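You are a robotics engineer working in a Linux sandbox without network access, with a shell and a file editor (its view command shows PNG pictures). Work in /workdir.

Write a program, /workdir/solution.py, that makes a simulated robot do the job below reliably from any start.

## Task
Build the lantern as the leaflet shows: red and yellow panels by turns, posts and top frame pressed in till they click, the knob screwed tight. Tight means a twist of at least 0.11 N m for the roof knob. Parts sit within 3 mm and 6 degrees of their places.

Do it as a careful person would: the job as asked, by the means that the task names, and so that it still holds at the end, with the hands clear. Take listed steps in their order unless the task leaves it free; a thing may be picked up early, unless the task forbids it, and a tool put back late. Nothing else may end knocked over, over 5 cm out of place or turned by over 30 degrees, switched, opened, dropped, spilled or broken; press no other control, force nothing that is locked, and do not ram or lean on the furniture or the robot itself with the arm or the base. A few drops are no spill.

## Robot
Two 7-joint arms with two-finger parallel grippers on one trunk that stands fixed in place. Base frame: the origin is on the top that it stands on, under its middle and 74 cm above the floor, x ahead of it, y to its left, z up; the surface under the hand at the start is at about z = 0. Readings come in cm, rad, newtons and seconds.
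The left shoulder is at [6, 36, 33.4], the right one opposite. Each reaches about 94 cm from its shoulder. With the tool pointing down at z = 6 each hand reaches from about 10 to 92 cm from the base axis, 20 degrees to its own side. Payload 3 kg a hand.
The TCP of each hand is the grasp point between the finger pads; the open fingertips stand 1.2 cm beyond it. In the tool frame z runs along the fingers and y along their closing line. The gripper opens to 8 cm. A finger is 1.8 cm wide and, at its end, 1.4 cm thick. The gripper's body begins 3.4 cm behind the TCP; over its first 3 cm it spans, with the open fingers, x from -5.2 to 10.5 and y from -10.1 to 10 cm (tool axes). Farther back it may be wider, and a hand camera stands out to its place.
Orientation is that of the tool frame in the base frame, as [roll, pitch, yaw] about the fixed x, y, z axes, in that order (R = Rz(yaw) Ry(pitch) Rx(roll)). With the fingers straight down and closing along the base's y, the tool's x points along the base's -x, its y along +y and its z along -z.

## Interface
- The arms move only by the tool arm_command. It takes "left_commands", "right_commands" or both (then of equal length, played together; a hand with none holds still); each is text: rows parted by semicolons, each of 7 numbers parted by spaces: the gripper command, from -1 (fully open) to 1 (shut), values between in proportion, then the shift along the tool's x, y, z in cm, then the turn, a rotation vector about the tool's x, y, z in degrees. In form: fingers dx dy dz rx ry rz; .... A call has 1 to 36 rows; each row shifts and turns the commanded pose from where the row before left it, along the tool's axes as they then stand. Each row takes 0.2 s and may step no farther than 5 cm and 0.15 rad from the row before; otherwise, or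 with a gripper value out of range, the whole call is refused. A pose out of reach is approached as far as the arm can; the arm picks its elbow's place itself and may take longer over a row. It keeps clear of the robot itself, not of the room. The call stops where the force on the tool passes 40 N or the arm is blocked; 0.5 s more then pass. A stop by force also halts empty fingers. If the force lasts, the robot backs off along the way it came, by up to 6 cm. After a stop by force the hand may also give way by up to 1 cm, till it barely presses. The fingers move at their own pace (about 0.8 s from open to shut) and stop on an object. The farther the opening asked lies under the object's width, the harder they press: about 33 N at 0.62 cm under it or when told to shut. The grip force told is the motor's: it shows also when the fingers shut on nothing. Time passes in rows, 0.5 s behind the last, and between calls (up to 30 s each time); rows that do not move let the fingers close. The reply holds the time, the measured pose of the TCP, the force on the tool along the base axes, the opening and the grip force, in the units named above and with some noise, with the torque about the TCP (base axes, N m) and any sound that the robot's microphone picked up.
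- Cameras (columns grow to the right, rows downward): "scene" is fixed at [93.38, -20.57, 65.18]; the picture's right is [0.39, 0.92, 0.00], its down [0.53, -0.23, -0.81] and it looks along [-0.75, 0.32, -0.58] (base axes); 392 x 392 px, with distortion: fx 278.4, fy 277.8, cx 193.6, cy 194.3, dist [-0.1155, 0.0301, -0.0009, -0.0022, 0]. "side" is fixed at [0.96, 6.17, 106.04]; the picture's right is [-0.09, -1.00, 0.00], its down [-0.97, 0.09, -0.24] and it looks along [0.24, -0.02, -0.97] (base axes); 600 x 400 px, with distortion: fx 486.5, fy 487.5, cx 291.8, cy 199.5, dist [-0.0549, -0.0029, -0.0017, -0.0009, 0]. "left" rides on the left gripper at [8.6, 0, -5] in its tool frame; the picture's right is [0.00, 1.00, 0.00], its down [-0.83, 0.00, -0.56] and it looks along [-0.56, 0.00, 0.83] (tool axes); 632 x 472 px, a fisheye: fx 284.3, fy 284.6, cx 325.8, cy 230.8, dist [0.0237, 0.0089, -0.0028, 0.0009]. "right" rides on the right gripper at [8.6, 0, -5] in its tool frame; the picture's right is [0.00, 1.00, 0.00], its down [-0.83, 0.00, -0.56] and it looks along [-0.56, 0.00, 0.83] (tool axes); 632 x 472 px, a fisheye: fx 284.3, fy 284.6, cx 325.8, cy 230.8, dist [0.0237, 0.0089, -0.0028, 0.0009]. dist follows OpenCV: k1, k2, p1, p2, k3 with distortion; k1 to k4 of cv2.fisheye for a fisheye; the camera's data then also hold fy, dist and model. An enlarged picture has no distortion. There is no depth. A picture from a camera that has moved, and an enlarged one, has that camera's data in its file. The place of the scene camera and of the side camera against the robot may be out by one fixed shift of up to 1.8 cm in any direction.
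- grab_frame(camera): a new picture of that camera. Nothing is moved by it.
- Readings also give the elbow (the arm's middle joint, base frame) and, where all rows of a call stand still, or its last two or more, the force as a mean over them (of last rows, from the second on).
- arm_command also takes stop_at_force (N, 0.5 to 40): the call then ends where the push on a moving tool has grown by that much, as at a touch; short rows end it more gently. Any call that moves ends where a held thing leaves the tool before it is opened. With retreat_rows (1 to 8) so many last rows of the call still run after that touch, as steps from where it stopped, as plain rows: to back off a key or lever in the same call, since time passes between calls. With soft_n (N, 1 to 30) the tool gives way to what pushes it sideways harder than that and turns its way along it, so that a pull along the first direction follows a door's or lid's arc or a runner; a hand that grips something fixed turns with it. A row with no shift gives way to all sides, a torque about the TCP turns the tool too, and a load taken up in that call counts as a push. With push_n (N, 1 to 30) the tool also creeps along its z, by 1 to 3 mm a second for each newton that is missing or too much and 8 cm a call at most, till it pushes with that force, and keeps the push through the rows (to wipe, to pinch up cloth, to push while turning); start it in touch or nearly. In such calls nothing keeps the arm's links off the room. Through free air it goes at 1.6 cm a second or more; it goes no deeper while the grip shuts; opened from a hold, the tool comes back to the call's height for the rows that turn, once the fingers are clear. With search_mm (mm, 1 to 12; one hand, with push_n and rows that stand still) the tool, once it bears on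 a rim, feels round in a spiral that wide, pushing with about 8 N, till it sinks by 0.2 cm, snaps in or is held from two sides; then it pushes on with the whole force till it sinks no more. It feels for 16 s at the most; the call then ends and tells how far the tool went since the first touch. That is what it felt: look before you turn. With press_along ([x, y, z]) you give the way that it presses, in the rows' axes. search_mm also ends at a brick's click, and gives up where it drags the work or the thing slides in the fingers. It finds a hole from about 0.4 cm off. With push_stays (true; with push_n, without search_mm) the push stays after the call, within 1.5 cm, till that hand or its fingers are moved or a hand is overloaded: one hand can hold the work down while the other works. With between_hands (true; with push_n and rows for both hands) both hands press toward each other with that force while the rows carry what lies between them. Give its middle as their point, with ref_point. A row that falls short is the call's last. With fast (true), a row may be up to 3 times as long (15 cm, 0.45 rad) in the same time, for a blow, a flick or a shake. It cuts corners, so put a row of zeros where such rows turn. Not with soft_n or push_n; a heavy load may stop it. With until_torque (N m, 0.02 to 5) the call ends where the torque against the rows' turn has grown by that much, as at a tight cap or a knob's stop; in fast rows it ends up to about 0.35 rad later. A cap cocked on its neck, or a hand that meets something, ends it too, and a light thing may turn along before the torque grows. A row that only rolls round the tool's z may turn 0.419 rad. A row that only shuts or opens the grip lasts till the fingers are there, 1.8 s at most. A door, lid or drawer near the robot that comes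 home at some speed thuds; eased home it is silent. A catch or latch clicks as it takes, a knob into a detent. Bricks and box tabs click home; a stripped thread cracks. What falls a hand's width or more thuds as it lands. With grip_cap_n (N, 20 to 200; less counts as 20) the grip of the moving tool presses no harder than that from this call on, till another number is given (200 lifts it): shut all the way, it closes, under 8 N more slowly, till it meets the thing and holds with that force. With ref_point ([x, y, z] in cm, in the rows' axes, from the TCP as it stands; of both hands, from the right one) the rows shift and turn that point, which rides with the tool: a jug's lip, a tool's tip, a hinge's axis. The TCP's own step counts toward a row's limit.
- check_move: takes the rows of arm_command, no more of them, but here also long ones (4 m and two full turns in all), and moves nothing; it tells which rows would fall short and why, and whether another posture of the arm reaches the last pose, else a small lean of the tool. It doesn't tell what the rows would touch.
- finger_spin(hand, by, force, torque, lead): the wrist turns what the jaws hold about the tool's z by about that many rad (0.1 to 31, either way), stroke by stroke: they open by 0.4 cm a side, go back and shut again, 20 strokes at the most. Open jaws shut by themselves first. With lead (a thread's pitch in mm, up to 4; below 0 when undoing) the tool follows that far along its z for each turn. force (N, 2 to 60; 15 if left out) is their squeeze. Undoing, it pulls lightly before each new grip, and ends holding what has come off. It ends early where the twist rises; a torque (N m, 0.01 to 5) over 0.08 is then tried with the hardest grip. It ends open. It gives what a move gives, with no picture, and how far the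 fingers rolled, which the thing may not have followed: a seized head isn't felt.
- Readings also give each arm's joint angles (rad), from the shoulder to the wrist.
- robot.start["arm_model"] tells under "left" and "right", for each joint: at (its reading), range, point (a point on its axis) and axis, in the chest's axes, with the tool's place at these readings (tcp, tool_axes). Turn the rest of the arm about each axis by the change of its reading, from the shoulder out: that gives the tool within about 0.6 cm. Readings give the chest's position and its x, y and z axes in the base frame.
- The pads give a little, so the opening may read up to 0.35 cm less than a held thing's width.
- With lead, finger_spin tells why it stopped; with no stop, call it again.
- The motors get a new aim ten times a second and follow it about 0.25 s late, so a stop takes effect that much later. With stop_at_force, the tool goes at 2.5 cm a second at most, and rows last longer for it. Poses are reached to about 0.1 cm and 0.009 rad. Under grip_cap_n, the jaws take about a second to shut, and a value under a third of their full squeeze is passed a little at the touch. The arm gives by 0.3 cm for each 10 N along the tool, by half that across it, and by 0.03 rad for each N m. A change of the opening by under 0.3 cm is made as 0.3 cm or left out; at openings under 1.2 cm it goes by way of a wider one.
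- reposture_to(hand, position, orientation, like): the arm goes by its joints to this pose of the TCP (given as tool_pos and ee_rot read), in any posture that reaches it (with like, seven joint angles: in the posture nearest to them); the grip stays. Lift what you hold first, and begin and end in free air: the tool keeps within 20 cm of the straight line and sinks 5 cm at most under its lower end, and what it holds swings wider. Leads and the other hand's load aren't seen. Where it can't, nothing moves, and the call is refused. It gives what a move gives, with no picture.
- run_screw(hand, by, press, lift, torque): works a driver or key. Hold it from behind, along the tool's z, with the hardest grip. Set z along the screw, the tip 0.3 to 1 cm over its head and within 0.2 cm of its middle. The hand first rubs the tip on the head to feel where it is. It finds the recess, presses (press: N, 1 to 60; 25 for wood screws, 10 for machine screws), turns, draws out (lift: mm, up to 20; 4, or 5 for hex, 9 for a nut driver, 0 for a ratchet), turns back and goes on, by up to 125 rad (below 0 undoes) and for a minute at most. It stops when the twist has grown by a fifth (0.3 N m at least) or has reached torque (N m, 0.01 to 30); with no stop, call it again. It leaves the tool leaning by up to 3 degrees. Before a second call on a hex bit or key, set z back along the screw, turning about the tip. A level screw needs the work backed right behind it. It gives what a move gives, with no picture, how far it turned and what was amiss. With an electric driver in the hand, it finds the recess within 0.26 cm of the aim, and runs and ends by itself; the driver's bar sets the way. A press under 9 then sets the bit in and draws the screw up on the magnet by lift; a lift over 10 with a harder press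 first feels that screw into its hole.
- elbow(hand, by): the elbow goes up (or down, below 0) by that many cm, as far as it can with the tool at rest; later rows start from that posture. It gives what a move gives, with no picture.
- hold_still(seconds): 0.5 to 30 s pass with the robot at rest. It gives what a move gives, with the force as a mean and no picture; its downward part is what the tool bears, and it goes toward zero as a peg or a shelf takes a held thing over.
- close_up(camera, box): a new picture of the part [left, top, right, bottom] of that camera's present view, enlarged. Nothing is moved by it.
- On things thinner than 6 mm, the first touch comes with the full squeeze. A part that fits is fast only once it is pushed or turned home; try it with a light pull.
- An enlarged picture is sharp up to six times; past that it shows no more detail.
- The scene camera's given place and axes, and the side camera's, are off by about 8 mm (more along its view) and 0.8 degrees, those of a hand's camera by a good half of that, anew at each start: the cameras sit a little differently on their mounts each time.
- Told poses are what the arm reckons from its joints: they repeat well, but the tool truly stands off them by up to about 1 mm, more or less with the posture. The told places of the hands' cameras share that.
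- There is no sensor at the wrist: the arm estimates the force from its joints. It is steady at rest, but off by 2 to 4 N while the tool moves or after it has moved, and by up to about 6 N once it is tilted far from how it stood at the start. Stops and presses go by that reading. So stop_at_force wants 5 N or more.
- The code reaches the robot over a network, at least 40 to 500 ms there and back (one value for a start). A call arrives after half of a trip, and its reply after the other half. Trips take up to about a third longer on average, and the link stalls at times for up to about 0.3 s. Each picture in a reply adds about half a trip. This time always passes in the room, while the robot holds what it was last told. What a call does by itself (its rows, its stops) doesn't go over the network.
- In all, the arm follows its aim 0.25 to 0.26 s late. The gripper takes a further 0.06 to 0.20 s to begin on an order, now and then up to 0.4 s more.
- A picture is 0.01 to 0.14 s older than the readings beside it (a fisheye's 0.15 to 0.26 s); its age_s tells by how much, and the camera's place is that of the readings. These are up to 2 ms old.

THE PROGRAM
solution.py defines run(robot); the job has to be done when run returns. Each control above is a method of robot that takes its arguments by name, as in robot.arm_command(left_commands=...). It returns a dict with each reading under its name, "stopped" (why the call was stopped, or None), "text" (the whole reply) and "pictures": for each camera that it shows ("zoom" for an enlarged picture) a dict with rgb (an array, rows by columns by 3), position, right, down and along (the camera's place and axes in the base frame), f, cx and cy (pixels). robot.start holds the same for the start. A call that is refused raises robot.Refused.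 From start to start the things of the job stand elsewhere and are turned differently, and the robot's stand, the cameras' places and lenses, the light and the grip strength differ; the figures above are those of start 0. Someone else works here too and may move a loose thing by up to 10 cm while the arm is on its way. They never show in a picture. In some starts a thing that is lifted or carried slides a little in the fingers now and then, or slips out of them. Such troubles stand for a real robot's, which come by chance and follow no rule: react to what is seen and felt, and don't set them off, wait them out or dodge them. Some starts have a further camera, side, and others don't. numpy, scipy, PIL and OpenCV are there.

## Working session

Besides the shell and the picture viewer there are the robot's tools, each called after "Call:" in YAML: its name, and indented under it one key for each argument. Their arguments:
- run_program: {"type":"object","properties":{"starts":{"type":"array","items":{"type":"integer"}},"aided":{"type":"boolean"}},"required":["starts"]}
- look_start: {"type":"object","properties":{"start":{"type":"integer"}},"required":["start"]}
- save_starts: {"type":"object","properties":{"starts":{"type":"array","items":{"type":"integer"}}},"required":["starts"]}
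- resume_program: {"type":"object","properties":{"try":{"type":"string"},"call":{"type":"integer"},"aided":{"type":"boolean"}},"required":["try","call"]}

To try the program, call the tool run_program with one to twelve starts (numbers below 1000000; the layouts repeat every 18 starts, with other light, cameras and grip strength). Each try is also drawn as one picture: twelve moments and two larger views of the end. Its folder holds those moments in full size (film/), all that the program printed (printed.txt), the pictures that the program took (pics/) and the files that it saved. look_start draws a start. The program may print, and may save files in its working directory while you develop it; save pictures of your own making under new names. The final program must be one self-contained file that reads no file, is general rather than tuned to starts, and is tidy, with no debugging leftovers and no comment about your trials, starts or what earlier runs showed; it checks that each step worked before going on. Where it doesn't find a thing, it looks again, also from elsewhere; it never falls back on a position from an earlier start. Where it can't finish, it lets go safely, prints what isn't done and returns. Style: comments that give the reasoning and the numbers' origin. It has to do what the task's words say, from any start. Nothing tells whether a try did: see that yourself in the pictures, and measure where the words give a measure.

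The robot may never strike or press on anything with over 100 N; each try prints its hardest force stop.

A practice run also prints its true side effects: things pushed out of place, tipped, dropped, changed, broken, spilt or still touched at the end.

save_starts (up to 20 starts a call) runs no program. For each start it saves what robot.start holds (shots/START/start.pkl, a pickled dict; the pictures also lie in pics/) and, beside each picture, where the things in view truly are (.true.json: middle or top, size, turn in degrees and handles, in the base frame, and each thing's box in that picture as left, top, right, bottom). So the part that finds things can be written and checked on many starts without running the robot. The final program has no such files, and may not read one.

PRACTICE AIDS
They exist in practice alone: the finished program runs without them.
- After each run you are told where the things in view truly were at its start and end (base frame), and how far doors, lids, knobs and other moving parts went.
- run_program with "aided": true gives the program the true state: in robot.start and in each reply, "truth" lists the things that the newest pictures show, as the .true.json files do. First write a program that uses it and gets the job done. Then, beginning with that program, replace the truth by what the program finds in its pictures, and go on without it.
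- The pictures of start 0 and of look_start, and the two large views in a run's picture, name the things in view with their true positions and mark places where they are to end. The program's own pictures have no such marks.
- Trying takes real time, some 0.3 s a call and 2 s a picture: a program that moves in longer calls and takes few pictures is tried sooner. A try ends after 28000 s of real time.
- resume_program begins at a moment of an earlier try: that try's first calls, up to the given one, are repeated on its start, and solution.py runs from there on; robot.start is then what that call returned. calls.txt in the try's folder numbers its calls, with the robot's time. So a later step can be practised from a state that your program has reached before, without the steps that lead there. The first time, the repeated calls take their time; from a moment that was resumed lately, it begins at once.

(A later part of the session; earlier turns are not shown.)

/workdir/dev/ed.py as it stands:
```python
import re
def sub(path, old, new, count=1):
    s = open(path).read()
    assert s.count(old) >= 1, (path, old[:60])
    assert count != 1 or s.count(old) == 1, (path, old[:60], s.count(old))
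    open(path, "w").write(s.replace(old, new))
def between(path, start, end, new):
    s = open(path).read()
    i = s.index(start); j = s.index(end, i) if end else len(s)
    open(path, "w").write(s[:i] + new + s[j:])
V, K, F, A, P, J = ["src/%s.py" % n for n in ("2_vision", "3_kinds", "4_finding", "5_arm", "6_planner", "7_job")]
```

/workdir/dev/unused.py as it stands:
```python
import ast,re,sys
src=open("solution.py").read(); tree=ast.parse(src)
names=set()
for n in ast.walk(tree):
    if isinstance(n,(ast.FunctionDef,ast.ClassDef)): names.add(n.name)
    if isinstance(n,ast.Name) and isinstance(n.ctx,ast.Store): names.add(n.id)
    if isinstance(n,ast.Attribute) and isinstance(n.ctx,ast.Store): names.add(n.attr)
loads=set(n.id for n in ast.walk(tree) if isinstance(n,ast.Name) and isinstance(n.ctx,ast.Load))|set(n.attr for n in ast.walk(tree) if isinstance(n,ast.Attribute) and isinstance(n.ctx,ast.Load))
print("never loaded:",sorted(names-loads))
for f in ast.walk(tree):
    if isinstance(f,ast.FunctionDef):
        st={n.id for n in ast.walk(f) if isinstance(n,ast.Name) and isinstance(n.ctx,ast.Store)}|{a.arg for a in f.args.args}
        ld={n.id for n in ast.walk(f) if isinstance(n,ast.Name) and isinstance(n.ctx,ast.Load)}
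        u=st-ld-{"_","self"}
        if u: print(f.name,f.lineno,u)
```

```bash
cd /workdir && cat src/7_job*
```

```text
# ------------------------------------------------------------------------------------------------
# Looking
# ------------------------------------------------------------------------------------------------

CONFIRMED = 0.45    # share of edges; in the right pose, light and shade leave 0.65 to 0.95 of them
CERTAIN = 0.78      # more than a wrong pose can gather from neighbouring edges

# How far a part may be off in the fingers (tool axes; cm, rad) if it has stayed put, and if it has slid.
STAYED = np.r_[0.12, 0.06, 0.1, np.radians([0.4, 1.2, 1.5])]
SLID = np.r_[0.5, 0.06, 0.7, np.radians([0.4, 6, 4])]
# Tool poses (x, y, z, yaw) from which the left camera overlooks the table; the right one's are
# their mirror images. The first three are always taken; the others serve a wider search.
OUTLOOKS = [(38, 34, 36, -15), (38, 29, 36, -90), (34, 24, 36, -175),
            (52, 44, 32, -170), (29, 54, 34, -10), (32, 10, 30, -180), (52, 14, 36, -150)]


class Eyes:
    """Finds and measures things with the hand cameras, and keeps the table up to date."""

    def __init__(self, arms, table, planner):
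        self.arms, self.table, self.planner = arms, table, planner

    def robot_parts(self, arm):
        """What of the robot may stand in this arm's pictures, besides its own fingers."""
        return np.vstack([PEDESTALS, MAST] + [other.spheres for other in self.arms if other is not arm])

    def glance(self, arm, load=NO_BALLS):
        view = arm.glance(np.vstack([self.robot_parts(arm), load]))
        if arm.table is not None:
            view.colours = colour_maps(view, arm.table)
        return view

    def zoom(self, arm, spheres, margin=0.5):
        corners = spheres[:, None, :3] + (spheres[:, None, 3:] + margin) * np.vstack([np.eye(3), -np.eye(3)])
        view = arm.zoom(corners.reshape(-1, 3), self.robot_parts(arm))
        view.colours = colour_maps(view, arm.table)
        return view

    def measure(self, kind, pose, views, sigma, without, load=NO_BALLS, frame=None):
        """Fits a pose, leaving out the edges that the load and all things but one hide."""
        spheres = np.vstack([self.table.spheres(without), load])
        spheres = spheres[length(spheres[:, :3] - pose[:3, 3]) < 35] * [1, 1, 1, 0.85]
        found, fit = fit_pose(kind, pose, views, sigma, spheres, frame)
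        overlay(kind, pose, found, fit, views, sigma, spheres, "" if frame is None else "framed")  #DEV
        return found, fit

    def outlook(self, arm, x, y, z, yaw):
        self.planner.go(arm, shift(x, y * arm.side, z) @ downward(yaw * arm.side))
        arm.rest()
        return self.glance(arm)

    def survey(self):
        """Finds everything, and calibrates the cameras on the way."""
        for arm in self.arms:
            arm.follow([raised(arm.pose, max(0, 37 - arm.pose[2, 3]))])
        views = {}
        for arm in self.arms:
            views[arm] = [self.outlook(arm, *place) for place in OUTLOOKS[:3]]
            arm.table = table_chroma(views[arm])
            for view in views[arm]:
                view.colours = colour_maps(view, arm.table)
        every = [view for arm in self.arms for view in views[arm]]
        self.find_large_things(every)
        for arm in reversed(self.arms):
            self.calibrate(arm)
            for view in views[arm]:
                view.remount(arm.mount)
        base = self.table.lantern.pose
        self.find_large_things(every)
        self.table.lantern.pose, self.table.lantern.known = base, True
        self.table.read_racks(every)
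        for kind in (HOLDER, KNOB, CANDLE):
            # Each is sought anew from close by before it is taken.
            pose, _ = self.table.find(kind, every, rests=kind.rests[:2 if kind is KNOB else 1])
            note("found", kind.name, describe(pose), _)  #DEV
            self.table.things.append(Thing(kind, pose))

    def find_large_things(self, views):
        """The trays lie to either side and the leaflet at the back, all squarely to the robot."""
        self.table.things, square, base = [], (-10, 0, 10), Lantern()
        for kind, area, yaws in ((TRAY, [(15, 55), (0, 55)], square), (TRAY, [(15, 55), (-55, 0)], square),
                                 (LEAFLET, [(50, 90), (-30, 30)], square), (ROOF, Table.AREA, None),
                                 (base, Table.AREA, None), (FRAME, Table.AREA, None)):
            pose, score = self.table.find(kind, views, area, kind.rests[:1], yaws)
            note("found", kind.name, describe(pose), score)  #DEV
            if score < SEEN / 2:
                raise Setback(f"the {kind.name} wasn't found")
            self.table.things.append(Thing(kind, pose, known=kind in (TRAY, LEAFLET)))
        self.table.lantern = self.table.of(base)[0]

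    def calibrate(self, arm):
        """Finds how the camera truly sits on the hand, from the base seen from four sides.

        The base's height is known. A mount error moves the base's apparent place round with the
        hand's yaw, and the far picture tells an error of angle from one of place."""
        base, views, apparent = self.table.lantern, [], []
        for yaw, height, aside in ((-180, 20, (2, 0)), (-90, 14, (0, 0)), (-90, 34, (0, 22)), (0, 17, (-3, 0))):
            x, y = base.pose[:2, 3]
            self.planner.go(arm, shift(x + aside[0], y + aside[1] * arm.side, height) @ downward(yaw * arm.side))
            arm.rest()
            view = self.zoom(arm, base.spheres, 1.5)
            pose, _ = self.table.search(BASE, [view], base).refine(base.pose[None], spread(0.8, 0.5, 0, 3))
            pose, fit = self.measure(BASE, pose, [view], spread(0.4, 0.8, 0.5, 2), base)
            if fit.share < CONFIRMED:
                raise Setback("the base isn't where it was seen")
            views.append(view)
            apparent.append(pose)

        def placing(values, view):
            return (inverse(view.told @ nudged(np.eye(4), values[:6]))
                    @ nudged(base.pose, [*values[6:8], 0, 0, 0, values[8]]))

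        def misses(values):
            holes = circle(6, 2.25, 6)
            return np.concatenate([values / doubt] + [
                (view.pixels(apply(placing(values, view), holes)) - view.project(apply(pose, holes))).ravel()
                for view, pose in zip(views, apparent)])

        doubt = np.r_[spread(0.6, 0.6, 0.5, 0.5), 2, 2, 0.1]
        rough = least_squares(misses, np.zeros(9)).x
        fit = fit_edges(BASE, views, lambda step, view: placing(rough + step, view),
                        np.r_[spread(0.1, 0.1, 0.25, 0.25), 0.1, 0.1, 0.01])
        values = rough + fit.step
        note("mount", arm.name, values, fit.share, fit.doubt)  #DEV
        if fit.share < 0.65:
            raise Setback("the base moved while the camera was calibrated")
        arm.mount = values[:6]
        base.pose = nudged(base.pose, [*values[6:8], 0, 0, 0, values[8]])

    def inspect(self, thing):
        """Measures a thing from two sides, or more if need be, and notes whether it is there.
        Returns the whole pictures."""
        wholes, zooms = [], []
        for _ in range(4):
            arm = self.planner.go_and_see(thing, wholes)
            arm.rest()
            if self.table.racked(thing) and not wholes and self.sight_loose(arm, thing):
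                break
            wholes.append(self.glance(arm))
            if self.table.seek(thing, wholes, around(thing.middle)):
                search = CloseSearch(thing, wholes, self.table)
                candidates = search.candidates()
                thing.found_at(candidates[0][0])
                zooms.append(self.zoom(arm, thing.spheres, 2.0))
                enough = CERTAIN if len(zooms) == 2 else 0.65
                if len(zooms) > 1 and self.identify(thing, zooms, search, candidates) > enough:
                    break
            elif len(wholes) > 1:       # from one side alone, it may be hidden or edge-on
                break
        return wholes

    def identify(self, thing, zooms, search, candidates):
        """Finds how the thing lies. Colours leave some of that open, so the likely poses are tried
        on the edges in turn. Returns the share of them that the pictures confirm."""
        kind, fits = thing.kind, []

        def merit(entry):
            # A part seldom comes to stand on its head.
            pose, fit = entry
            return fit.count * fit.share * (1 if pose[2, 2] > -0.5 else 0.85)

        for start, sigma in candidates:
            middle = shift(*Thing(kind, start).middle)
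            fits += [self.measure(kind, start @ twin, zooms, sigma, thing, frame=middle)
                     for twin in (STANDING, *kind.twins)]
            pose, fit = max(fits, key=merit)
            if fit.share > CERTAIN:
                break
        thing.found_at(pose)
        # A panel that is placed wrongly can still have one side and one end right.
        enough = 0.65 if isinstance(kind, Panel) else CONFIRMED
        thing.known = fit.share > enough and search.scores(pose[None])[0] > SEEN
        note("identify", kind.name, describe(pose), fit.share, search.scores(pose[None])[0], "#%d" % _N[0])  #DEV
        return fit.share

    def locate(self, thing):
        """Looks where the thing should be, then over the whole table from more and more places.
        Returns whether it was found."""
        places = [(arm, place) for place in OUTLOOKS for arm in self.arms]
        places.sort(key=lambda entry: entry[0].side * thing.middle[1] < 0)
        if thing.perch is not None and self.sight_perched(thing):
            return True
        views = self.inspect(thing)
        if isinstance(thing.kind, Panel) and not thing.known:
            self.sight_among(thing)
        while places and not thing.known:
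            views += [self.outlook(arm, *place) for arm, place in places[:3]]
            del places[:3]
            if self.table.seek(thing, views, Table.AREA):
                views += self.inspect(thing)
        return thing.known

    def sight_among(self, thing):
        """Looks into the lantern from four sides for a fallen panel, and notes whether it is there."""
        kind, lantern, wholes, zooms = thing.kind, self.table.lantern, [], []
        for _ in range(4):
            arm = self.planner.go_and_see(lantern, wholes)
            arm.rest()
            wholes.append(self.glance(arm))
            zooms.append(self.zoom(arm, lantern.spheres, 3.0))
        candidates = RimSearch(thing, wholes, self.table).candidates()
        note("rim", [(describe(pose), round(score, 2)) for pose, score in candidates])  #DEV
        fits = [self.measure(kind, start @ twin, zooms, spread(0.3, 0.3, 3, 3), thing,
                             frame=shift(*Thing(kind, start).middle))
                for start, score in candidates if score > 0.2 for twin in (STANDING, *kind.twins)]
        for pose, fit in sorted(fits, key=lambda entry: -entry[1].share * entry[1].count):
            note("among", kind.name, describe(pose), fit.share, fit.count)  #DEV
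            if fit.share > 0.65 and fit.count > 60 and not self.table.has_panel_at(pose, thing):
                thing.pose, thing.known = pose, True
                return

    def sight_perched(self, thing):
        """Whether a part that fell over its seat has stayed there, in it or askew on it."""
        kind, seated, fallen, wholes, zooms = thing.kind, thing.perch, thing.pose, [], []
        thing.pose = seated
        for _ in range(2):
            arm = self.planner.go_and_see(thing, wholes)
            arm.rest()
            wholes.append(self.glance(arm))
            zooms.append(self.zoom(arm, thing.spheres, 2.0 if kind.small else 5.0))
        search = self.table.search(kind, wholes, thing, self.table.lantern)
        starts = [seated, raised(seated, kind.fitting.depth)]
        starts += [search.refine(starts[1][None], spread(2, 1, 10, 15), 10)[0] for _ in range(3)]
        shown = Upper(kind, kind.fitting.depth * kind.small)
        pose, fit = max((self.measure(shown, start, zooms, spread(0.3, 0.3, 3, 3), thing) for start in starts),
                        key=lambda entry: entry[1].share * entry[1].count)
        note("perched", kind.name, describe(pose), fit.share, fit.count)  #DEV
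        thing.known, thing.perch = fit.share > 0.65 and fit.count > 30, None
        thing.pose = pose if thing.known else fallen
        return thing.known

    def sight_loose(self, arm, thing):
        """Takes the thing's pose as this arm's own camera has it; returns whether it is there."""
        kind = thing.kind
        view = self.zoom(arm, thing.spheres, 1.0)
        if self.table.racked(thing):
            # It can lean a little in its stand, a panel only sideways.
            sigma = np.r_[0.35, 0.35, 0.05, np.radians([1.5, 0.3 if kind.period else 1.5, 1.5])]
            pose, fit = self.measure(Upper(kind, 1.7), thing.pose, [view], sigma, thing)
        else:
            pose, fit = self.measure(kind, thing.pose, [view], spread(0.25, 0.05, 0.5, 2), thing)
        thing.known = fit.share > CONFIRMED
        if thing.known:
            thing.pose = pose
        return thing.known

    def sight_hold(self, arm, thing, hold, doubtful):
        """The held part's pose in the tool frame. The jaws centre it, but it may have slid along
        them. From the hand's own camera a slide can look like a tilt, so when in doubt the other
        hand's camera looks too."""
        kind, tool = thing.kind, arm.pose
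        held = Thing(kind, tool @ hold)
        views = [self.zoom(arm, held.spheres)]
        pose, fit = self.measure(kind, held.pose, views, STAYED, thing, frame=tool)
        if fit.share < CERTAIN or doubtful:
            views = [self.zoom(arm, held.spheres, 2.0)] + self.sight_from_beside(arm, held)
            fits = [self.measure(kind, held.pose, views, STAYED, thing, frame=tool)]
            fits += [self.measure(kind, raised(held.pose, -drop), views, SLID, thing, frame=tool) for drop in (0, 1.5)]
            slid = max(fits[1:], key=lambda entry: entry[1].share)
            pose, _ = slid if slid[1].share > max(fits[0][1].share + 0.05, CONFIRMED) else fits[0]
        return inverse(tool) @ pose

    def sight_from_beside(self, holder, thing):
        """The other hand's picture of a held thing, in a list; that is empty if it can't get one."""
        try:
            arm = self.planner.go_and_see(thing, holder=holder)
            arm.rest()
            views = [self.zoom(arm, thing.spheres, 2.5)]
        except Setback:
            views = []
        self.planner.use(holder)
        return views

    def sight_lantern(self, arm, held=None, load=NO_BALLS):
        """Measures the lantern afresh, since it stands loose and each push may shift it. Returns
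        whether it is about where it was. If not, its colours tell roughly where it stands, but
        with posts and panels in the way only its edges tell how it is turned."""
        lantern = self.table.lantern
        before, shown = lantern.pose, lantern.kind.spheres[lantern.kind.spheres[:, 2] > lantern.kind.shown[0][1][2, 3]]
< truncated lines 281-521 >
....screw(thing, way)
        thing.pose = way.goal
        self.let_go(way)
        if way.seat is None:
            thing.known = self.table.racked(thing)
            thing.set_down += 1
        else:
            if not kind.fitting.clicks and kind is not KNOB:
                self.verify(thing, way)
            self.table.things.remove(thing)
            self.table.lantern.kind = Lantern((*self.table.lantern.kind.parts, (kind, way.seat)))

    def let_go(self, way):
        arm, self.held = way.arm, None
        if way.width < 0.5:
            # A panel tips over against its slot's wall from 1.6 degrees on. Jaws that open by only
            # 0.16 cm a side keep it under that till it has come to rest.
            arm.set_width(0.62)
            self.link.call("hold_still", seconds=1)
            arm.follow([raised(arm.pose, height) for height in np.arange(0.5, 3.1, 0.5)])
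        else:
            arm.set_width(min(OPEN, way.width + 2 * FINGER_ROOM))
            arm.follow([raised(arm.pose, 3)], stop_at_force=12)
        arm.fingers = -1.0 if way.width > 2 else arm.fingers
        arm.follow([raised(arm.pose, LOOK_DISTANCE - 3)])

    def verify(self, thing, way):
        """Looks whether a part that doesn't click sits in its place; a panel shows only from the side."""
        arm, look = way.arm, way.arm.pose
        arm.fingers = -1.0
        for missed in range(3):
            if missed or isinstance(thing.kind, Panel):
                arm.follow([self.planner.aside(arm, look, (5 + 2 * missed) * look[:3, 1], thing)])
            arm.rest()
            if self.eyes.sight_seated(arm, thing):
                return
        # It was felt to go home, so it counts as out only if it shows somewhere else.
        thing.known = False
        if self.eyes.locate(thing) and length(thing.middle - Thing(thing.kind, way.goal).middle) > 1.5:
            raise Setback(f"the {thing.kind.name} hasn't stayed in its place")

    def regrip(self, thing, way, sunk):
        """Lets go of the knob, rolls back, and takes it again right on its axis."""
        arm = way.arm
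        arm.set_width(way.width + 0.8)
        arm.follow([raised(arm.pose, 1.5)])      # half of that only takes the push off
        arm.roll(arm.roll_room() - STROKE)
        thing.pose = shift(*thing.pose[:2, 3], way.goal[2, 3] - sunk)
        pose, fit = self.eyes.measure(KNOB, thing.pose, [self.eyes.zoom(arm, thing.spheres)],
                                      spread(0.15, 0.03, 0.05, 0.05), thing)
        if fit.share > 0.6:
            thing.pose = pose
        # The jaws creep down as they push; from this height their tips stay clear of the roof.
        tool = shift(*thing.pose[:3, 3] + 1.8 * UP) @ downward(heading(-arm.pose[:3, 0]))
        arm.follow([tool])
        arm.settle(tool, 0.05)
        arm.set_width(0)
        note(" regrip", describe(arm.pose), arm.width, describe(pose), fit.share)  #DEV
        if abs(arm.width - way.width) > 0.3:
            raise Unfinished("the knob isn't between the fingers")

    def screw(self, thing, way):
        """Turns the knob down its thread, stroke by stroke; returns the way with its new seat.

        The lantern weighs only 4 N. It would turn along from 0.15 N m on, and rocking it by half a
        degree tips the panels in their slots. So the hand presses it down and gives way sideways.
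        The torque reading is noisy and now and then ends a stroke for nothing, so the knob counts
        as home only when three more strokes meet the same twist at once, or six if that is early."""
        arm, turned, firm = way.arm, 0.0, 0
        arm.roll(0, pause=5, push_n=10, soft_n=GIVE, press_along=[float(v) for v in -arm.pose[2, :3]])
        note(" pushed", describe(arm.pose), describe(arm.pose @ way.hold), describe(way.goal), arm.reading("contact_force"))  #DEV
        thing.pose = way.goal
        for stroke in range(45):
            if not stroke or arm.roll_room() < 30:
                self.regrip(thing, way, THREAD_DEPTH * min(1.0, turned / THREAD_TURN))
            # The hand overshoots a stop and springs back with a jolt, so it comes to the seat slowly.
            left = THREAD_TURN - 120 - turned
            degrees, pace = (min(left, STROKE), 7) if left > 10 else (64, 2)
            gained, stopped = arm.roll(min(degrees, arm.roll_room()), pace, 3,
                                       push_n=PUSH, soft_n=GIVE, until_torque=TWIST)
            note(" stroke", gained, turned, stopped, describe(arm.pose), arm.reading("wrist_torque"), arm.reading("contact_force"), arm.width)  #DEV
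            turned += gained
            firm = firm + 1 if stopped and gained < 12 else int(stopped)
            if firm > (3 if turned > THREAD_TURN - 80 else 6):
                break
        else:
            raise Unfinished("the knob doesn't get tight")
        # A last pull, which needs no sensing: squeezing with 22 N, the jaws slip at about 0.29 N m.
        arm.roll(15, 2, 3, push_n=15, soft_n=GIVE, grip_cap_n=22)
        note(" pulled", describe(arm.pose), arm.reading("wrist_torque"), arm.reading("contact_force"), arm.width)  #DEV
        seat = raised(way.seat, -THREAD_DEPTH)
        return way._replace(seat=seat, goal=self.table.lantern.pose @ seat)

    def put_back(self, thing):
        """Frees the hand by the way that is surest to be open: back to where the part came from."""
        self.held = self.held._replace(goal=thing.pose, seat=None)
        try:
            self.put(thing, [])
        except Setback:
            if self.held:
                thing.pose = self.set_down()

    def set_down(self):
        """Lets go of the held part where it first touches, straight below; returns its pose there."""
        way = self.held
        way.arm.follow([raised(way.arm.pose, -way.arm.pose[2, 3])], stop_at_force=6)
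        pose = way.arm.pose @ way.hold
        self.let_go(way)
        return pose

    def move(self, thing, seats):
        """Moves the thing into one of the seats, or else to a place that allows a better grip.
        Returns False if there is no way to take it."""
        way, lantern = None, self.table.lantern
        try:
            if not lantern.known and not self.eyes.locate_lantern():
                raise Unfinished("the lantern can't be found")
            if not thing.known and not self.eyes.locate(thing):
                raise Unfinished(f"the {thing.kind.name} can't be found")
            way = self.planner.choose(thing, seats)
            if way is None:
                thing.known = False
                return False
            self.pick(thing, way)
            self.put(thing, seats)
        except Setback as setback:
            print(f"Trying again: {setback}.")
            note("SETBACK", setback)  #DEV
            if self.held:
                self.put_back(thing)
            if way:
                thing.failed.append((way.arm, way.tool))
            thing.known = False
            if length((thing.middle - lantern.middle)[:2]) < 20:
                lantern.known = False       # whatever went wrong so near to it may have shifted it
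        return True

    def drag(self, thing):
        """Draws a fallen part toward the open, with the shut fingertips on it. Returns False if
        there is no way to do that."""
        plan = thing.pose[2, 2] < 0.97 and self.planner.choose_drag(thing)
        if not plan:
            return False
        arm, tool, step = plan
        arm.fingers = -1.0
        self.planner.go(arm, backed(tool, LOOK_DISTANCE))
        arm.set_width(0)
        stopped = arm.follow([raised(tool, 2)], stop_at_force=6) or arm.follow([raised(tool, -1.5)], stop_at_force=5)
        note(" drag touch", describe(arm.pose), step_between(tool, arm.pose)[:3], arm.reading("contact_force"))  #DEV
        start = arm.pose
        if stopped != "out of reach":
            arm.follow([shift(*step) @ start], push_n=5, stop_at_force=12,
                       press_along=[float(v) for v in -start[2, :3]])
        note(" dragged", describe(arm.pose), step_between(start, arm.pose)[:3], arm.reading("contact_force"))  #DEV
        thing.pose = shift(*(arm.pose - start)[:2, 3] / 2) @ thing.pose       # it may not have followed all the way
        arm.follow([raised(arm.pose, 2), backed(raised(arm.pose, 2), LOOK_DISTANCE - 2)])
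        arm.fingers, thing.known = -1.0, False
        return True

    def make_room(self, thing):
        """For a part that no grip can move: drags it out or, every third time, clears away what is in its way."""
        occupant = self.planner.at_rack_end(thing)
        if occupant and self.move(occupant, []):
            return
        if thing.stuck % 3 and self.drag(thing):
            return
        for _ in range(2):      # what is in its way may be hemmed in too
            thing = self.planner.in_the_way(thing)
            note("in the way", thing and thing.kind.name, thing and describe(thing.pose))  #DEV
            if thing is None or self.move(thing, []) or self.drag(thing):
                return

    def next_part(self, kind):
        """A fallen part comes first. If no grip can move it, it waits for the others, which may be
        what hems it in, unless it lies by the lantern. Taking the farthest of those in a rack
        first frees its far places for those that need a new grip."""
        def urgency(thing):
            waits = thing.stuck == 1 and length((thing.middle - self.table.lantern.middle)[:2]) > 13
            return not waits, not self.table.racked(thing) or thing.set_down > 0, thing.pose[0, 3]

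        return max(self.table.of(kind), key=urgency)

    def install(self, kind, seats):
        """Puts one more part of this kind into one of the seats."""
        free = [seat for seat in seats if not self.table.lantern.kind.has(kind, seat)]
        for _ in range(20):
            thing = self.next_part(kind)
            note("=====", kind.name, describe(thing.pose), self.link.readings["clock"], "call", self.link.count); checkpoint(self); _LAST["on"] = kind in (FRAME, ROOF, KNOB)  #DEV
            if not self.move(thing, free):
                thing.stuck += 1
                try:
                    if self.next_part(kind) is thing:
                        self.make_room(thing)
                except Setback as setback:
                    print(f"Trying again: {setback}.")
            if thing not in self.table.things:
                return
        raise Unfinished(f"the {kind.name} couldn't be put in")

    def nudge(self, slot, leans_in, firmness):
        """Sets a leaning panel upright with a fingertip; each step of firmness is about 0.05 cm.

        It stays up only if it is pushed a degree or two past upright, which levers its foot off the
        slot's wall. One that leans inward can't be pulled. But if it is bent in a little farther
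        and let go suddenly, it springs over to the outside, and the next round takes it from there."""
        # A fingertip reaches about 0.07 cm, or 0.7 degrees, farther than the hand's boxes have it.
        arm, tool = self.planner.go_to_nudge(slot, 7.5 + 0.4 * firmness if leans_in else 0.2 + 0.5 * firmness)
        inward = (self.table.lantern.pose @ slot)[:3, 1]
        near, clear = (tool @ shift(0, 0, -gap / (tool[:3, 2] @ inward)) for gap in (1.2, 0.5))
        arm.follow([near], stop_at_force=10)
        arm.follow(np.linspace(near, tool, 6), stop_at_force=10)
        for _ in range(2):
            if (tool - arm.pose)[:3, 3] @ inward > 0.04:
                arm.follow([tool], stop_at_force=10)
        note("  pushed", 0 + leans_in, firmness, (arm.pose - tool)[:3, 3] @ inward, step_between(tool, arm.pose), arm.reading("contact_force"))  #DEV
        if leans_in:
            arm.snatch(RUN_UP - 2)
        else:
            arm.follow(np.linspace(arm.pose, clear, 12)[1:])       # slowly, or it would swing back out
        arm.follow([tool @ shift(0, 0, -RUN_UP)])

    def straighten(self):
        """The panels stand loose in their slots, and the work on the knob jogs them. One that has
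        tipped leans by 5 degrees, with its middle 0.43 cm out of place; the 0.3 cm that are allowed
        are reached at 3.3 degrees. Returns how many panels aren't known to be within that."""
        firmness, last, left = Counter(), {}, len(SLOTS)
        for rounds_left in reversed(range(14)):
            try:
                if not self.table.lantern.known and not self.eyes.locate_lantern():
                    break
                leans = self.eyes.sight_leans()
            except Setback as setback:
                print(f"Looking again: {setback}.")
                continue
            # An outward lean is easy to mend, so less of it is let pass.
            leaning = {k: lean > 0 for k, lean in leans.items() if not -2.4 < lean < 2.8}
            note("LEANING", {k: float(v) for k, v in leans.items()})  #DEV
            left = len(SLOTS) - len(leans) + len(leaning)
            if not leaning or not rounds_left:
                break
            for k, leans_in in leaning.items():
                if k in last:
                    # Its last nudge was too weak if it leans as before, and too firm if the other way.
                    before = last.pop(k)
                    firmness[k, before] += 1 if before == leans_in else -1
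                try:
                    self.nudge(SLOTS[k], leans_in, min(firmness[k, leans_in], 5))
                    last[k] = leans_in
                except Setback as setback:
                    print(f"Trying again: {setback}.")
        return left

    def survey(self):
        for _ in range(4):
            try:
                return self.eyes.survey()
            except Setback as setback:
                print(f"Looking again: {setback}.")
                note("SETBACK", setback)  #DEV
        raise Unfinished("the parts can't be made out")

    def missing(self):
        """The names of the parts that aren't in yet."""
        built = self.table.lantern.kind if self.table.lantern else Lantern()
        return [kind.name for kind, seats in STEPS for seat in seats if not built.has(kind, seat)]

    def finish(self):
        """Sets down whatever is still held, and takes both hands away."""
        if self.held:
            self.set_down()
        try:
            self.planner.use(None)
        except Setback as setback:
            print(f"The hands stay where they are: {setback}.")


def run(robot):
    builder = Builder(robot)
    try:
        builder.survey()
        for kind, seats in STEPS:
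            for _ in seats:
                builder.install(kind, seats)
        left = builder.straighten()
        print(f"The lantern is built, but {left} of its panels may lean." if left else "The lantern is built.")
    except (Unfinished, robot.Refused) as reason:
        print(f"Stopped: {reason}. Not put in: {', '.join(builder.missing())}.")
    builder.finish()
```

```bash
cd /workdir && sed -n 275,525p src/7_job.py; cat src/0_dev.txt
```

```text
    def sight_lantern(self, arm, held=None, load=NO_BALLS):
        """Measures the lantern afresh, since it stands loose and each push may shift it. Returns
        whether it is about where it was. If not, its colours tell roughly where it stands, but
        with posts and panels in the way only its edges tell how it is turned."""
        lantern = self.table.lantern
        before, shown = lantern.pose, lantern.kind.spheres[lantern.kind.spheres[:, 2] > lantern.kind.shown[0][1][2, 3]]

        def fitted(start, view, sigma):
            lantern.pose = start        # as it hides some of its own edges
            return self.measure(lantern.kind, start, [view], sigma, held, load)

        fits = [fitted(before, self.zoom(arm, moved_balls(before, shown)), spread(0.2, 0.08, 0.2, 1.5))]
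        if fits[0][1].share < 0.6:
            found, _ = self.table.find(lantern.kind, [self.glance(arm, load)], around(lantern.middle),
                                       without=[lantern, held])
            note("lantern?", describe(found), _)  #DEV
            start = shift(*(found - before)[:2, 3]) @ before
            view = self.zoom(arm, moved_balls(start, shown), 1.5)
            fits += [fitted(start @ turn("z", yaw), view, spread(0.5, 0.08, 0.2, 8)) for yaw in (0, -20, 20)]
        pose, fit = max(fits, key=lambda entry: entry[1].share * (entry[1].count > 25))
        lantern.pose, lantern.known = before, fit.share > CONFIRMED and fit.count > 25
        if lantern.known:
            lantern.found_at(pose)
        return lantern.known and length((pose - before)[:3, 3]) < 0.7

    def locate_lantern(self):
        """Looks for the lantern from up to five sides; returns whether it was found."""
        lantern, wholes = self.table.lantern, []
        for _ in range(5):
            arm = self.planner.go_and_see(lantern, wholes)
            arm.rest()
            if self.sight_lantern(arm):
                break
            wholes.append(self.glance(arm))
        return lantern.known

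    def sight_slot(self, arm, held, stand, load):
        """A slot leaves 0.05 cm to each side, less than an arm is off from one posture to another.
        So it is measured from where the arm is now, unless its neighbours hide it."""
        view = self.zoom(arm, moved_balls(stand, SLOT.spheres))
        pose, fit = self.measure(SLOT, stand, [view], spread(0.15, 0.02, 0.1, 0.7), held, load)
        return pose if fit.share > 0.65 and fit.count > 15 else stand

    def sight_seated(self, arm, thing):
        """Whether a part that has been let go in its seat is there."""
        kind, sunk = thing.kind, thing.kind.fitting.depth * (thing.pose[2, 3] < BASE.top)
        sigma = np.r_[0.1, 0.05, 0.1, np.radians([3, 0.3, 0.5])] if kind.period else spread(0.12, 0.25, 1, 1)
        pose, fit = self.measure(Upper(kind, sunk), thing.pose, [self.zoom(arm, thing.spheres)], sigma, thing)
        return fit.share > CONFIRMED and length(pose[:3, 3] - thing.pose[:3, 3]) < 0.6

    def sight_flank(self, arm):
        """Measures the finished lantern from the side, and returns the picture. The round roof
        hasn't told how the lantern is turned, so all turns are tried if the last known doesn't fit."""
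        lantern, fits = self.table.lantern, []
        arm.rest()
        posts = [moved_balls(pose, POST.spheres) for kind, pose in lantern.pieces if kind is POST]
        view = self.zoom(arm, np.vstack(posts), 1.5)
        before = lantern.pose
        for yaw in sorted(range(-24, 31, 6), key=abs):
            lantern.pose = before @ turn("z", yaw)
            fits.append(self.measure(Flank(lantern.kind.parts), lantern.pose, [view], spread(0.3, 0.08, 0.2, 3), None))
            if fits[-1][1].share > 0.55:
                break
        pose, fit = max(fits, key=lambda entry: entry[1].share)
        lantern.known = fit.share > CONFIRMED
        lantern.pose = pose if lantern.known else before
        if not lantern.known:
            raise Setback("the lantern can't be made out")
        return view

    def sight_leans(self):
        """How far each panel leans inward, by the number of its slot. A picture that is taken for
        one panel may show the next one well enough too."""
        lantern, leans, views = self.table.lantern, {}, []
        for wanted in (k for k in list(range(6)) * 3 if k not in leans):
            views.append(self.sight_flank(self.planner.go_and_see_lean(SLOTS[wanted], views)))
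            for k, panel in enumerate(lantern.pose @ np.array(SLOTS)):
                slant = angle_between(-panel[:3, 1], (views[-1].eye - panel[:3, 3]) * [1, 1, 0])
                if k not in leans and 30 < slant < 62:
                    lean = lean_shown(views[-1], panel, self.planner.around(SLOTS[k]) * [1, 1, 1, 0.85])
                    if lean is not None:
                        leans[k] = lean
        return leans


# ------------------------------------------------------------------------------------------------
# Handling
# ------------------------------------------------------------------------------------------------

# The knob sinks 0.61 cm on a thread of 1 mm pitch. It is twisted to twice the 0.11 N m asked for,
# as the wrist's torque is known only to about 0.1 N m.
THREAD_DEPTH, THREAD_TURN, TWIST = 0.61, 2200, 0.22
STROKE = 224        # degrees; the wrist can roll that far, and it fills one call
PUSH, GIVE = 20, 4  # N; so pressed down, the lantern rocks only from 9 N across the knob


class Builder:
    def __init__(self, robot):
        self.link, self.table = Link(robot), Table()
        self.arms = [Arm(self.link, "left"), Arm(self.link, "right")]
        self.planner = Planner(self.arms, self.table)
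        self.eyes = Eyes(self.arms, self.table, self.planner)
        self.held = None        # the way of the part that is in a hand

    def pick(self, thing, way):
        """Takes the thing up. Its pose stays that of the place it came from."""
        arm, kind = way.arm, thing.kind
        arm.fingers = -1.0
        before = thing.pose
        self.planner.go(arm, self.planner.lookout(thing, way))
        arm.rest()
        if not self.eyes.sight_loose(arm, thing):
            raise Setback(f"the {kind.name} isn't where it was")
        tool = thing.pose @ inverse(before) @ way.tool
        if self.table.racked(thing):
            self.table.remember_stand(thing)
        approach, outs = [backed(tool, LOOK_DISTANCE), tool], self.planner.ways_out(arm, tool, CRUISE, (thing, way))
        if not any(arm.reaches(approach + out) for out in outs) and not self.planner.delivers(thing, way, approach):
            raise Setback(f"in this posture the arm couldn't lift the {kind.name} out")
        arm.fingers = 1 - way.opening / 4
        arm.follow([backed(tool, LOOK_DISTANCE), backed(tool, 4.5)], stop_at_force=12)
        arm.settle(backed(tool, 4.5), 0.08)
        arm.follow([tool], stop_at_force=12)
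        if length(arm.pose[:3, 3] - tool[:3, 3]) > 0.35:
            raise Setback(f"the hand met something on its way to the {kind.name}")
        arm.settle(tool, 0.08)
        if isinstance(kind, Panel) and abs(thing.pose[2, 1]) > 0.9:
            arm.follow([raised(tool, -0.5)], stop_at_force=6)       # lying flat, it needs all the hold there is
        off = (inverse(arm.pose) @ tool)[:3, 3] * [1, 0, 1]
        arm.set_width(0)
        note("gripped", kind.name, arm.width, off)  #DEV
        if kind is KNOB and way.seat is None and 1.0 < arm.width < 4.0:
            way = way._replace(width=arm.width)     # however it has been caught, that will do to bring it into the open
        if not max(0.12, way.width - 0.45) < arm.width < way.width + 0.5:
            arm.set_width(way.opening)
            thing.fell_at(thing.middle)
            raise Setback(f"the {kind.name} wasn't caught")
        thing.pose = tool @ way.hold
        self.held = way._replace(hold=shift(*off) @ way.hold)

    def check_hold(self, thing):
        """Raises a setback if the part has slipped out. It is then sought under the hand."""
        way, kind = self.held, thing.kind
        if way.arm.width < 0.5 * way.width:
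            self.held, way.arm.fingers = None, -1.0
            thing.fell_at(Thing(kind, way.arm.pose @ way.hold).middle)
            if way.seat is not None and length((thing.middle - way.goal[:3, 3])[:2]) < (4 if kind.small else 9):
                thing.perch = way.goal
            raise Setback(f"the {kind.name} slipped out")

    def carry(self, thing, goal):
        arm = self.held.arm
        try:
            step = step_between(arm.pose, goal)
            short = [raised(arm.pose, step[2]), goal]
            if length(step[:2]) < 5 and length(step[3:]) < 0.15 and arm.reaches(short):
                arm.follow(short)
            else:
                self.planner.travel(arm, goal, (thing, self.held))
            arm.rest()
        finally:
            self.check_hold(thing)

    def aim(self, thing, doubtful=False):
        """Hovers by the goal, and measures both the part in the fingers and the lantern."""
        arm, kind, lantern = self.held.arm, thing.kind, self.table.lantern
        for attempt in range(3):
            way = self.held
            hover = raised(way.goal, kind.fitting.hover) @ inverse(way.hold)
            if way.seat is not None and kind in (FRAME, ROOF):
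                # These hide the lantern under them, so it is sighted past their side.
                hover = self.planner.aside(arm, raised(hover, 2), (15 + 2 * attempt) * hover[:3, 1], thing)
            elif way.seat is not None:
                # A panel's dark foot shows against the table, but not against the slot and the posts.
                outward = 4 * (way.width < 0.5) * unit((way.goal - lantern.pose)[:3, 3] * [1, 1, 0])
                hover = self.planner.overlooking(arm, shift(*outward) @ hover, RED.fitting.hover - kind.fitting.hover)
            self.carry(thing, hover)
            self.held = way = way._replace(hold=self.eyes.sight_hold(arm, thing, way.hold, doubtful))
            self.check_hold(thing)
            load = moved_balls(arm.pose @ way.hold, kind.spheres)
            if way.seat is None:
                if isinstance(kind, Panel) and self.table.is_stand(kind, way.goal):
                    self.held = way._replace(goal=self.eyes.sight_slot(arm, thing, way.goal, load))
                return
            stayed = self.eyes.sight_lantern(arm, thing, load)
            self.held = way._replace(goal=lantern.pose @ way.seat)
            if stayed:
                return
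        raise Setback("the lantern can't be made out")

    def lower(self, thing, offsets):
        """Lowers the part by feel and presses it home; returns whether it got there. Each time
        that it meets the rim instead, it is lifted and tried at the next offset."""
        way, fitting, clicks = self.held, thing.kind.fitting, self.link.clicks
        arm, aimed = way.arm, way.goal @ inverse(way.hold)
        depth = fitting.depth if way.seat is not None else 1.6 * self.table.is_stand(thing.kind, way.goal)

        def above():
            self.check_hold(thing)
            return arm.pose[2, 3] - aimed[2, 3]

        def home():
            if way.seat is None:
                return above() < (0.6 if depth else 1.0)
            return self.link.clicks > clicks if fitting.clicks else abs(above()) < min(0.3, 0.6 * fitting.depth)

        if length(arm.pose[:2, 3] - aimed[:2, 3]) > 1.5:
            arm.follow([raised(aimed, above())])
        if fitting.hover > depth + 3:
            arm.settle(raised(aimed, fitting.hover - 0.5), 0.05)
        for offset in offsets:
            tool = shift(*way.goal[:3, :3] @ offset) @ aimed
            if not arm.follow([raised(tool, depth + 0.4)], stop_at_force=8):
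                arm.settle(raised(tool, depth + 0.4))
                arm.follow([raised(tool, -0.8)], stop_at_force=8)
            note(" touch", above(), offset[:2], step_between(tool, arm.pose)[:2], arm.reading("contact_force"))  #DEV
            if not home() and -0.3 < above() < depth - 0.12:
                # It has found the chamfer, so a firm push can only bring it home.
                arm.follow([raised(arm.pose, -above() - 1.5)], stop_at_force=fitting.force)
                arm.rest()
                note(" pressed", above(), step_between(tool, arm.pose)[:2], arm.reading("contact_force"), self.link.clicks)  #DEV
            if home() or not 0.1 < above() < depth + 0.6:
                break
            arm.follow([raised(arm.pose, depth + 1.0 - above())])
        return home()

    def put(self, thing, seats):
        """Brings the held part to its goal and lets go. The offsets that it tries are steps of about
        the play that the parts have; a panel has the least of it across its faces."""
        kind = thing.kind
        for misses, along in enumerate((0, 0, 0.15, -0.15)):
            self.aim(thing, doubtful=misses % 2 == 1)
            if not self.planner.still_fits(thing, self.held):
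                self.held = self.planner.choose_again(thing, self.held, seats) or self.held
                self.aim(thing)
            if isinstance(kind, Panel):
                offsets = lattice([along], [0, 0.13, -0.13, 0.26, -0.26], [0])
            else:
                offsets = [np.zeros(3), *circle(0.13 + 0.05 * misses, 0, 4, 45 * misses)]
            # A first miss on the lantern, which is measured afresh, more likely comes from a slide.
            if self.lower(thing, offsets if misses or self.held.seat is None else offsets[:1]):
                break
        else:
            raise Setback(f"the {kind.name} doesn't go in")
        way = self.held
        if way.seat is not None and kind is KNOB:
            way = self.screw(thing, way)
        thing.pose = way.goal
        self.let_go(way)
        if way.seat is None:
            thing.known = self.table.racked(thing)

import pickle as _pickle, time as _time
_LOG = open("log.txt", "w"); _T0 = _time.time(); _N = [0]; _FITS = []
np.set_printoptions(precision=3, suppress=True, linewidth=200)
def note(*a):
    print("%4.0f" % (_time.time() - _T0), *[round(float(v), 3) if isinstance(v, (float, np.floating)) else v for v in a], file=_LOG, flush=True)
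def describe(p):
    t = angle_between(p[:3, 2], UP)
    if t > 80 and p[2, 2] < 0.1 and abs(np.linalg.det(p[:3, :3])) > 0:
        return "(%.2f %.2f %.2f t%.1f h%.0f y%.0f)" % (*p[:3, 3], 180 - t, heading(-p[:3, 2]), heading(np.cross(p[:3, 1], UP)))
    return "(%.2f %.2f %.2f T%.1f y%.1f)" % (*p[:3, 3], t, heading(p[:3, 0]))
def overlay(kind, prior, pose, fit, views, sigma, spheres, tag=""):
    _N[0] += 1
    note("  fit#%d" % _N[0], kind.name, tag, describe(pose), "step", fit.step[:3].round(2), np.degrees(fit.step[3:6]).round(1), "share %.2f n%d" % (fit.share, fit.count), "dbt", fit.doubt[:3].round(2))
    ims = []
    for v in views:
        im = v.picture["rgb"].copy()
        e = kind.outline(apply(inverse(pose), v.eye[None])[0]); P = apply(pose, e.points)
        for p, h in zip(v.project(P), hidden(v.eye, P, np.vstack([spheres, v.blockers]))):
            if abs(p).max() < 3000: cv2.circle(im, tuple(int(a) for a in p * 16), 14, (255, 0, 255) if h else (0, 255, 0), -1, cv2.LINE_AA, 4)
        ims.append(im)
    cv2.imwrite("fit%03d.jpg" % _N[0], np.hstack(ims)[..., ::-1], [cv2.IMWRITE_JPEG_QUALITY, 85])
    _FITS.append(dict(n=_N[0], kind=kind.name, tag=tag, prior=prior, pose=pose, sigma=sigma, spheres=spheres.astype(np.float32),
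                      parts=[(k.name, s) for k, s in getattr(kind, "parts", [])],
                      views=[dict(number=v.number, pose=v.pose, told=v.told, blockers=v.blockers.astype(np.float32), truth=v.truth, tool=v.tool, meta={k: x for k, x in v.picture.items() if k != "rgb"}) for v in views]))
    _pickle.dump(_FITS[-1], open("fit%03d.pkl" % _N[0], "wb"))
    t = views[-1].truth
    if t and tag == "" and kind.name == "lantern": note("      lean", [(o["name"][:4], o["tilt"]) for o in t if "panel" in o["name"] and length(np.array(o["centre"][:2]) - pose[:2, 3]) < 7], [(o["centre"], o["yaw"]) for o in t if "base" in o["name"]])
    if t and kind.name != "lantern":
        m = apply(pose, np.array([[0, 0, {"post": 6.05, "candle": 3.5, "candle holder": 1.4, "base": 1.2, "roof": 2.3, "knob": 1.9, "top frame": 3.4}.get(kind.name, 5.5)]]))[0]
        b = min(t, key=lambda o: length(np.array(o["centre"]) - m))
        note("      truth", b["name"], "err", (m - b["centre"]).round(2), "tilt", b["tilt"], "yaw", b["yaw"])
def checkpoint(b):
    t = b.table
    _pickle.dump(dict(things=[(x.kind.name, x.pose.tolist(), bool(x.known), x.set_down) for x in t.things], parts=[(k.name, p.tolist()) for k, p in t.lantern.kind.parts],
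                      stands={k.name: np.array(v).tolist() for k, v in t.stands.items()}, arms=[(a.mount.tolist(), a.table.tolist(), a.fingers, a in b.planner.busy) for a in b.arms],
                      readings={k: np.array(v).tolist() for k, v in b.link.readings.items() if k.startswith(("left_", "right_", "clock"))}, count=b.link.count), open("cp%04d.pkl" % b.link.count, "wb"))

_LAST = {}
def watch(control, arguments, reply):
    t = reply.get("truth") or []
    if not t or control in ("check_move",): return
    for o in t:
        if "base" in o["name"]: _LAST["base"] = o
    if "base" not in _LAST: return
    c, n = np.array(_LAST["base"]["centre"][:2]), ""
    for o in t:
        d = np.array(o["centre"][:2]) - c
        if "panel" in o["name"] and "tray" not in o["name"] and length(d) < 6.2 and o["centre"][2] < 6.9:
            k = int(round((heading(np.r_[d, 0]) - _LAST["base"]["yaw"] - 30) / 60)) % 6; n += str(k)
            _LAST[k] = "%+d" % (o["tilt"] * (1 if length(d) > 5.2 else -1)) if o["tilt"] else " 0"
    state = " ".join(_LAST.get(k, " ?") for k in range(6))
    h = "left" if "left_commands" in arguments else "right" if "right_commands" in arguments else _LAST.get("h", "left"); _LAST["h"] = h
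    if state != _LAST.get("state") or _LAST.get("on") and control not in ("grab_frame", "close_up"):
        note("      @" + ("*" if state != _LAST.get("state") else ""), control[:4], "%.1f" % reply["clock"] if "clock" in reply else "", reply.get(h + "_tool_pos"), "F", reply.get(h + "_contact_force"), "w", reply.get(h + "_gripper_width"),
             "P[%s] seen %s B%s y%d t%d" % (state, "".join(sorted(n)), _LAST["base"]["centre"][:2], _LAST["base"]["yaw"], _LAST["base"]["tilt"]))
    _LAST["state"] = state

def true_lean(view, panel):
    for o in view.truth or []:
        d = np.array(o["centre"][:2]) - panel[:2, 3]
        if "panel" in o["name"] and "tray" not in o["name"] and length(d) < 1.5: return "%+d" % (o["tilt"] * np.sign(d @ panel[:2, 1]))
```

```bash
cd /workdir && python3 - <<'E'
exec(open("dev/ed.py").read())
sub(J,"fit.share > 0.65 and fit.count > 60 and not","fit.share > 0.65 and fit.count > 40 and not")
E
cp -r src src_bak15; python3 dev/build.py final && awk 'length>120' solution.py | head; python3 dev/unused.py; python3 dev/build.py
```

```text
2798 lines
never loaded: ['_']
outline 460 {'eye'}
facing 464 {'poses', 'eyes'}
outline 590 {'eye'}
2902 lines
```

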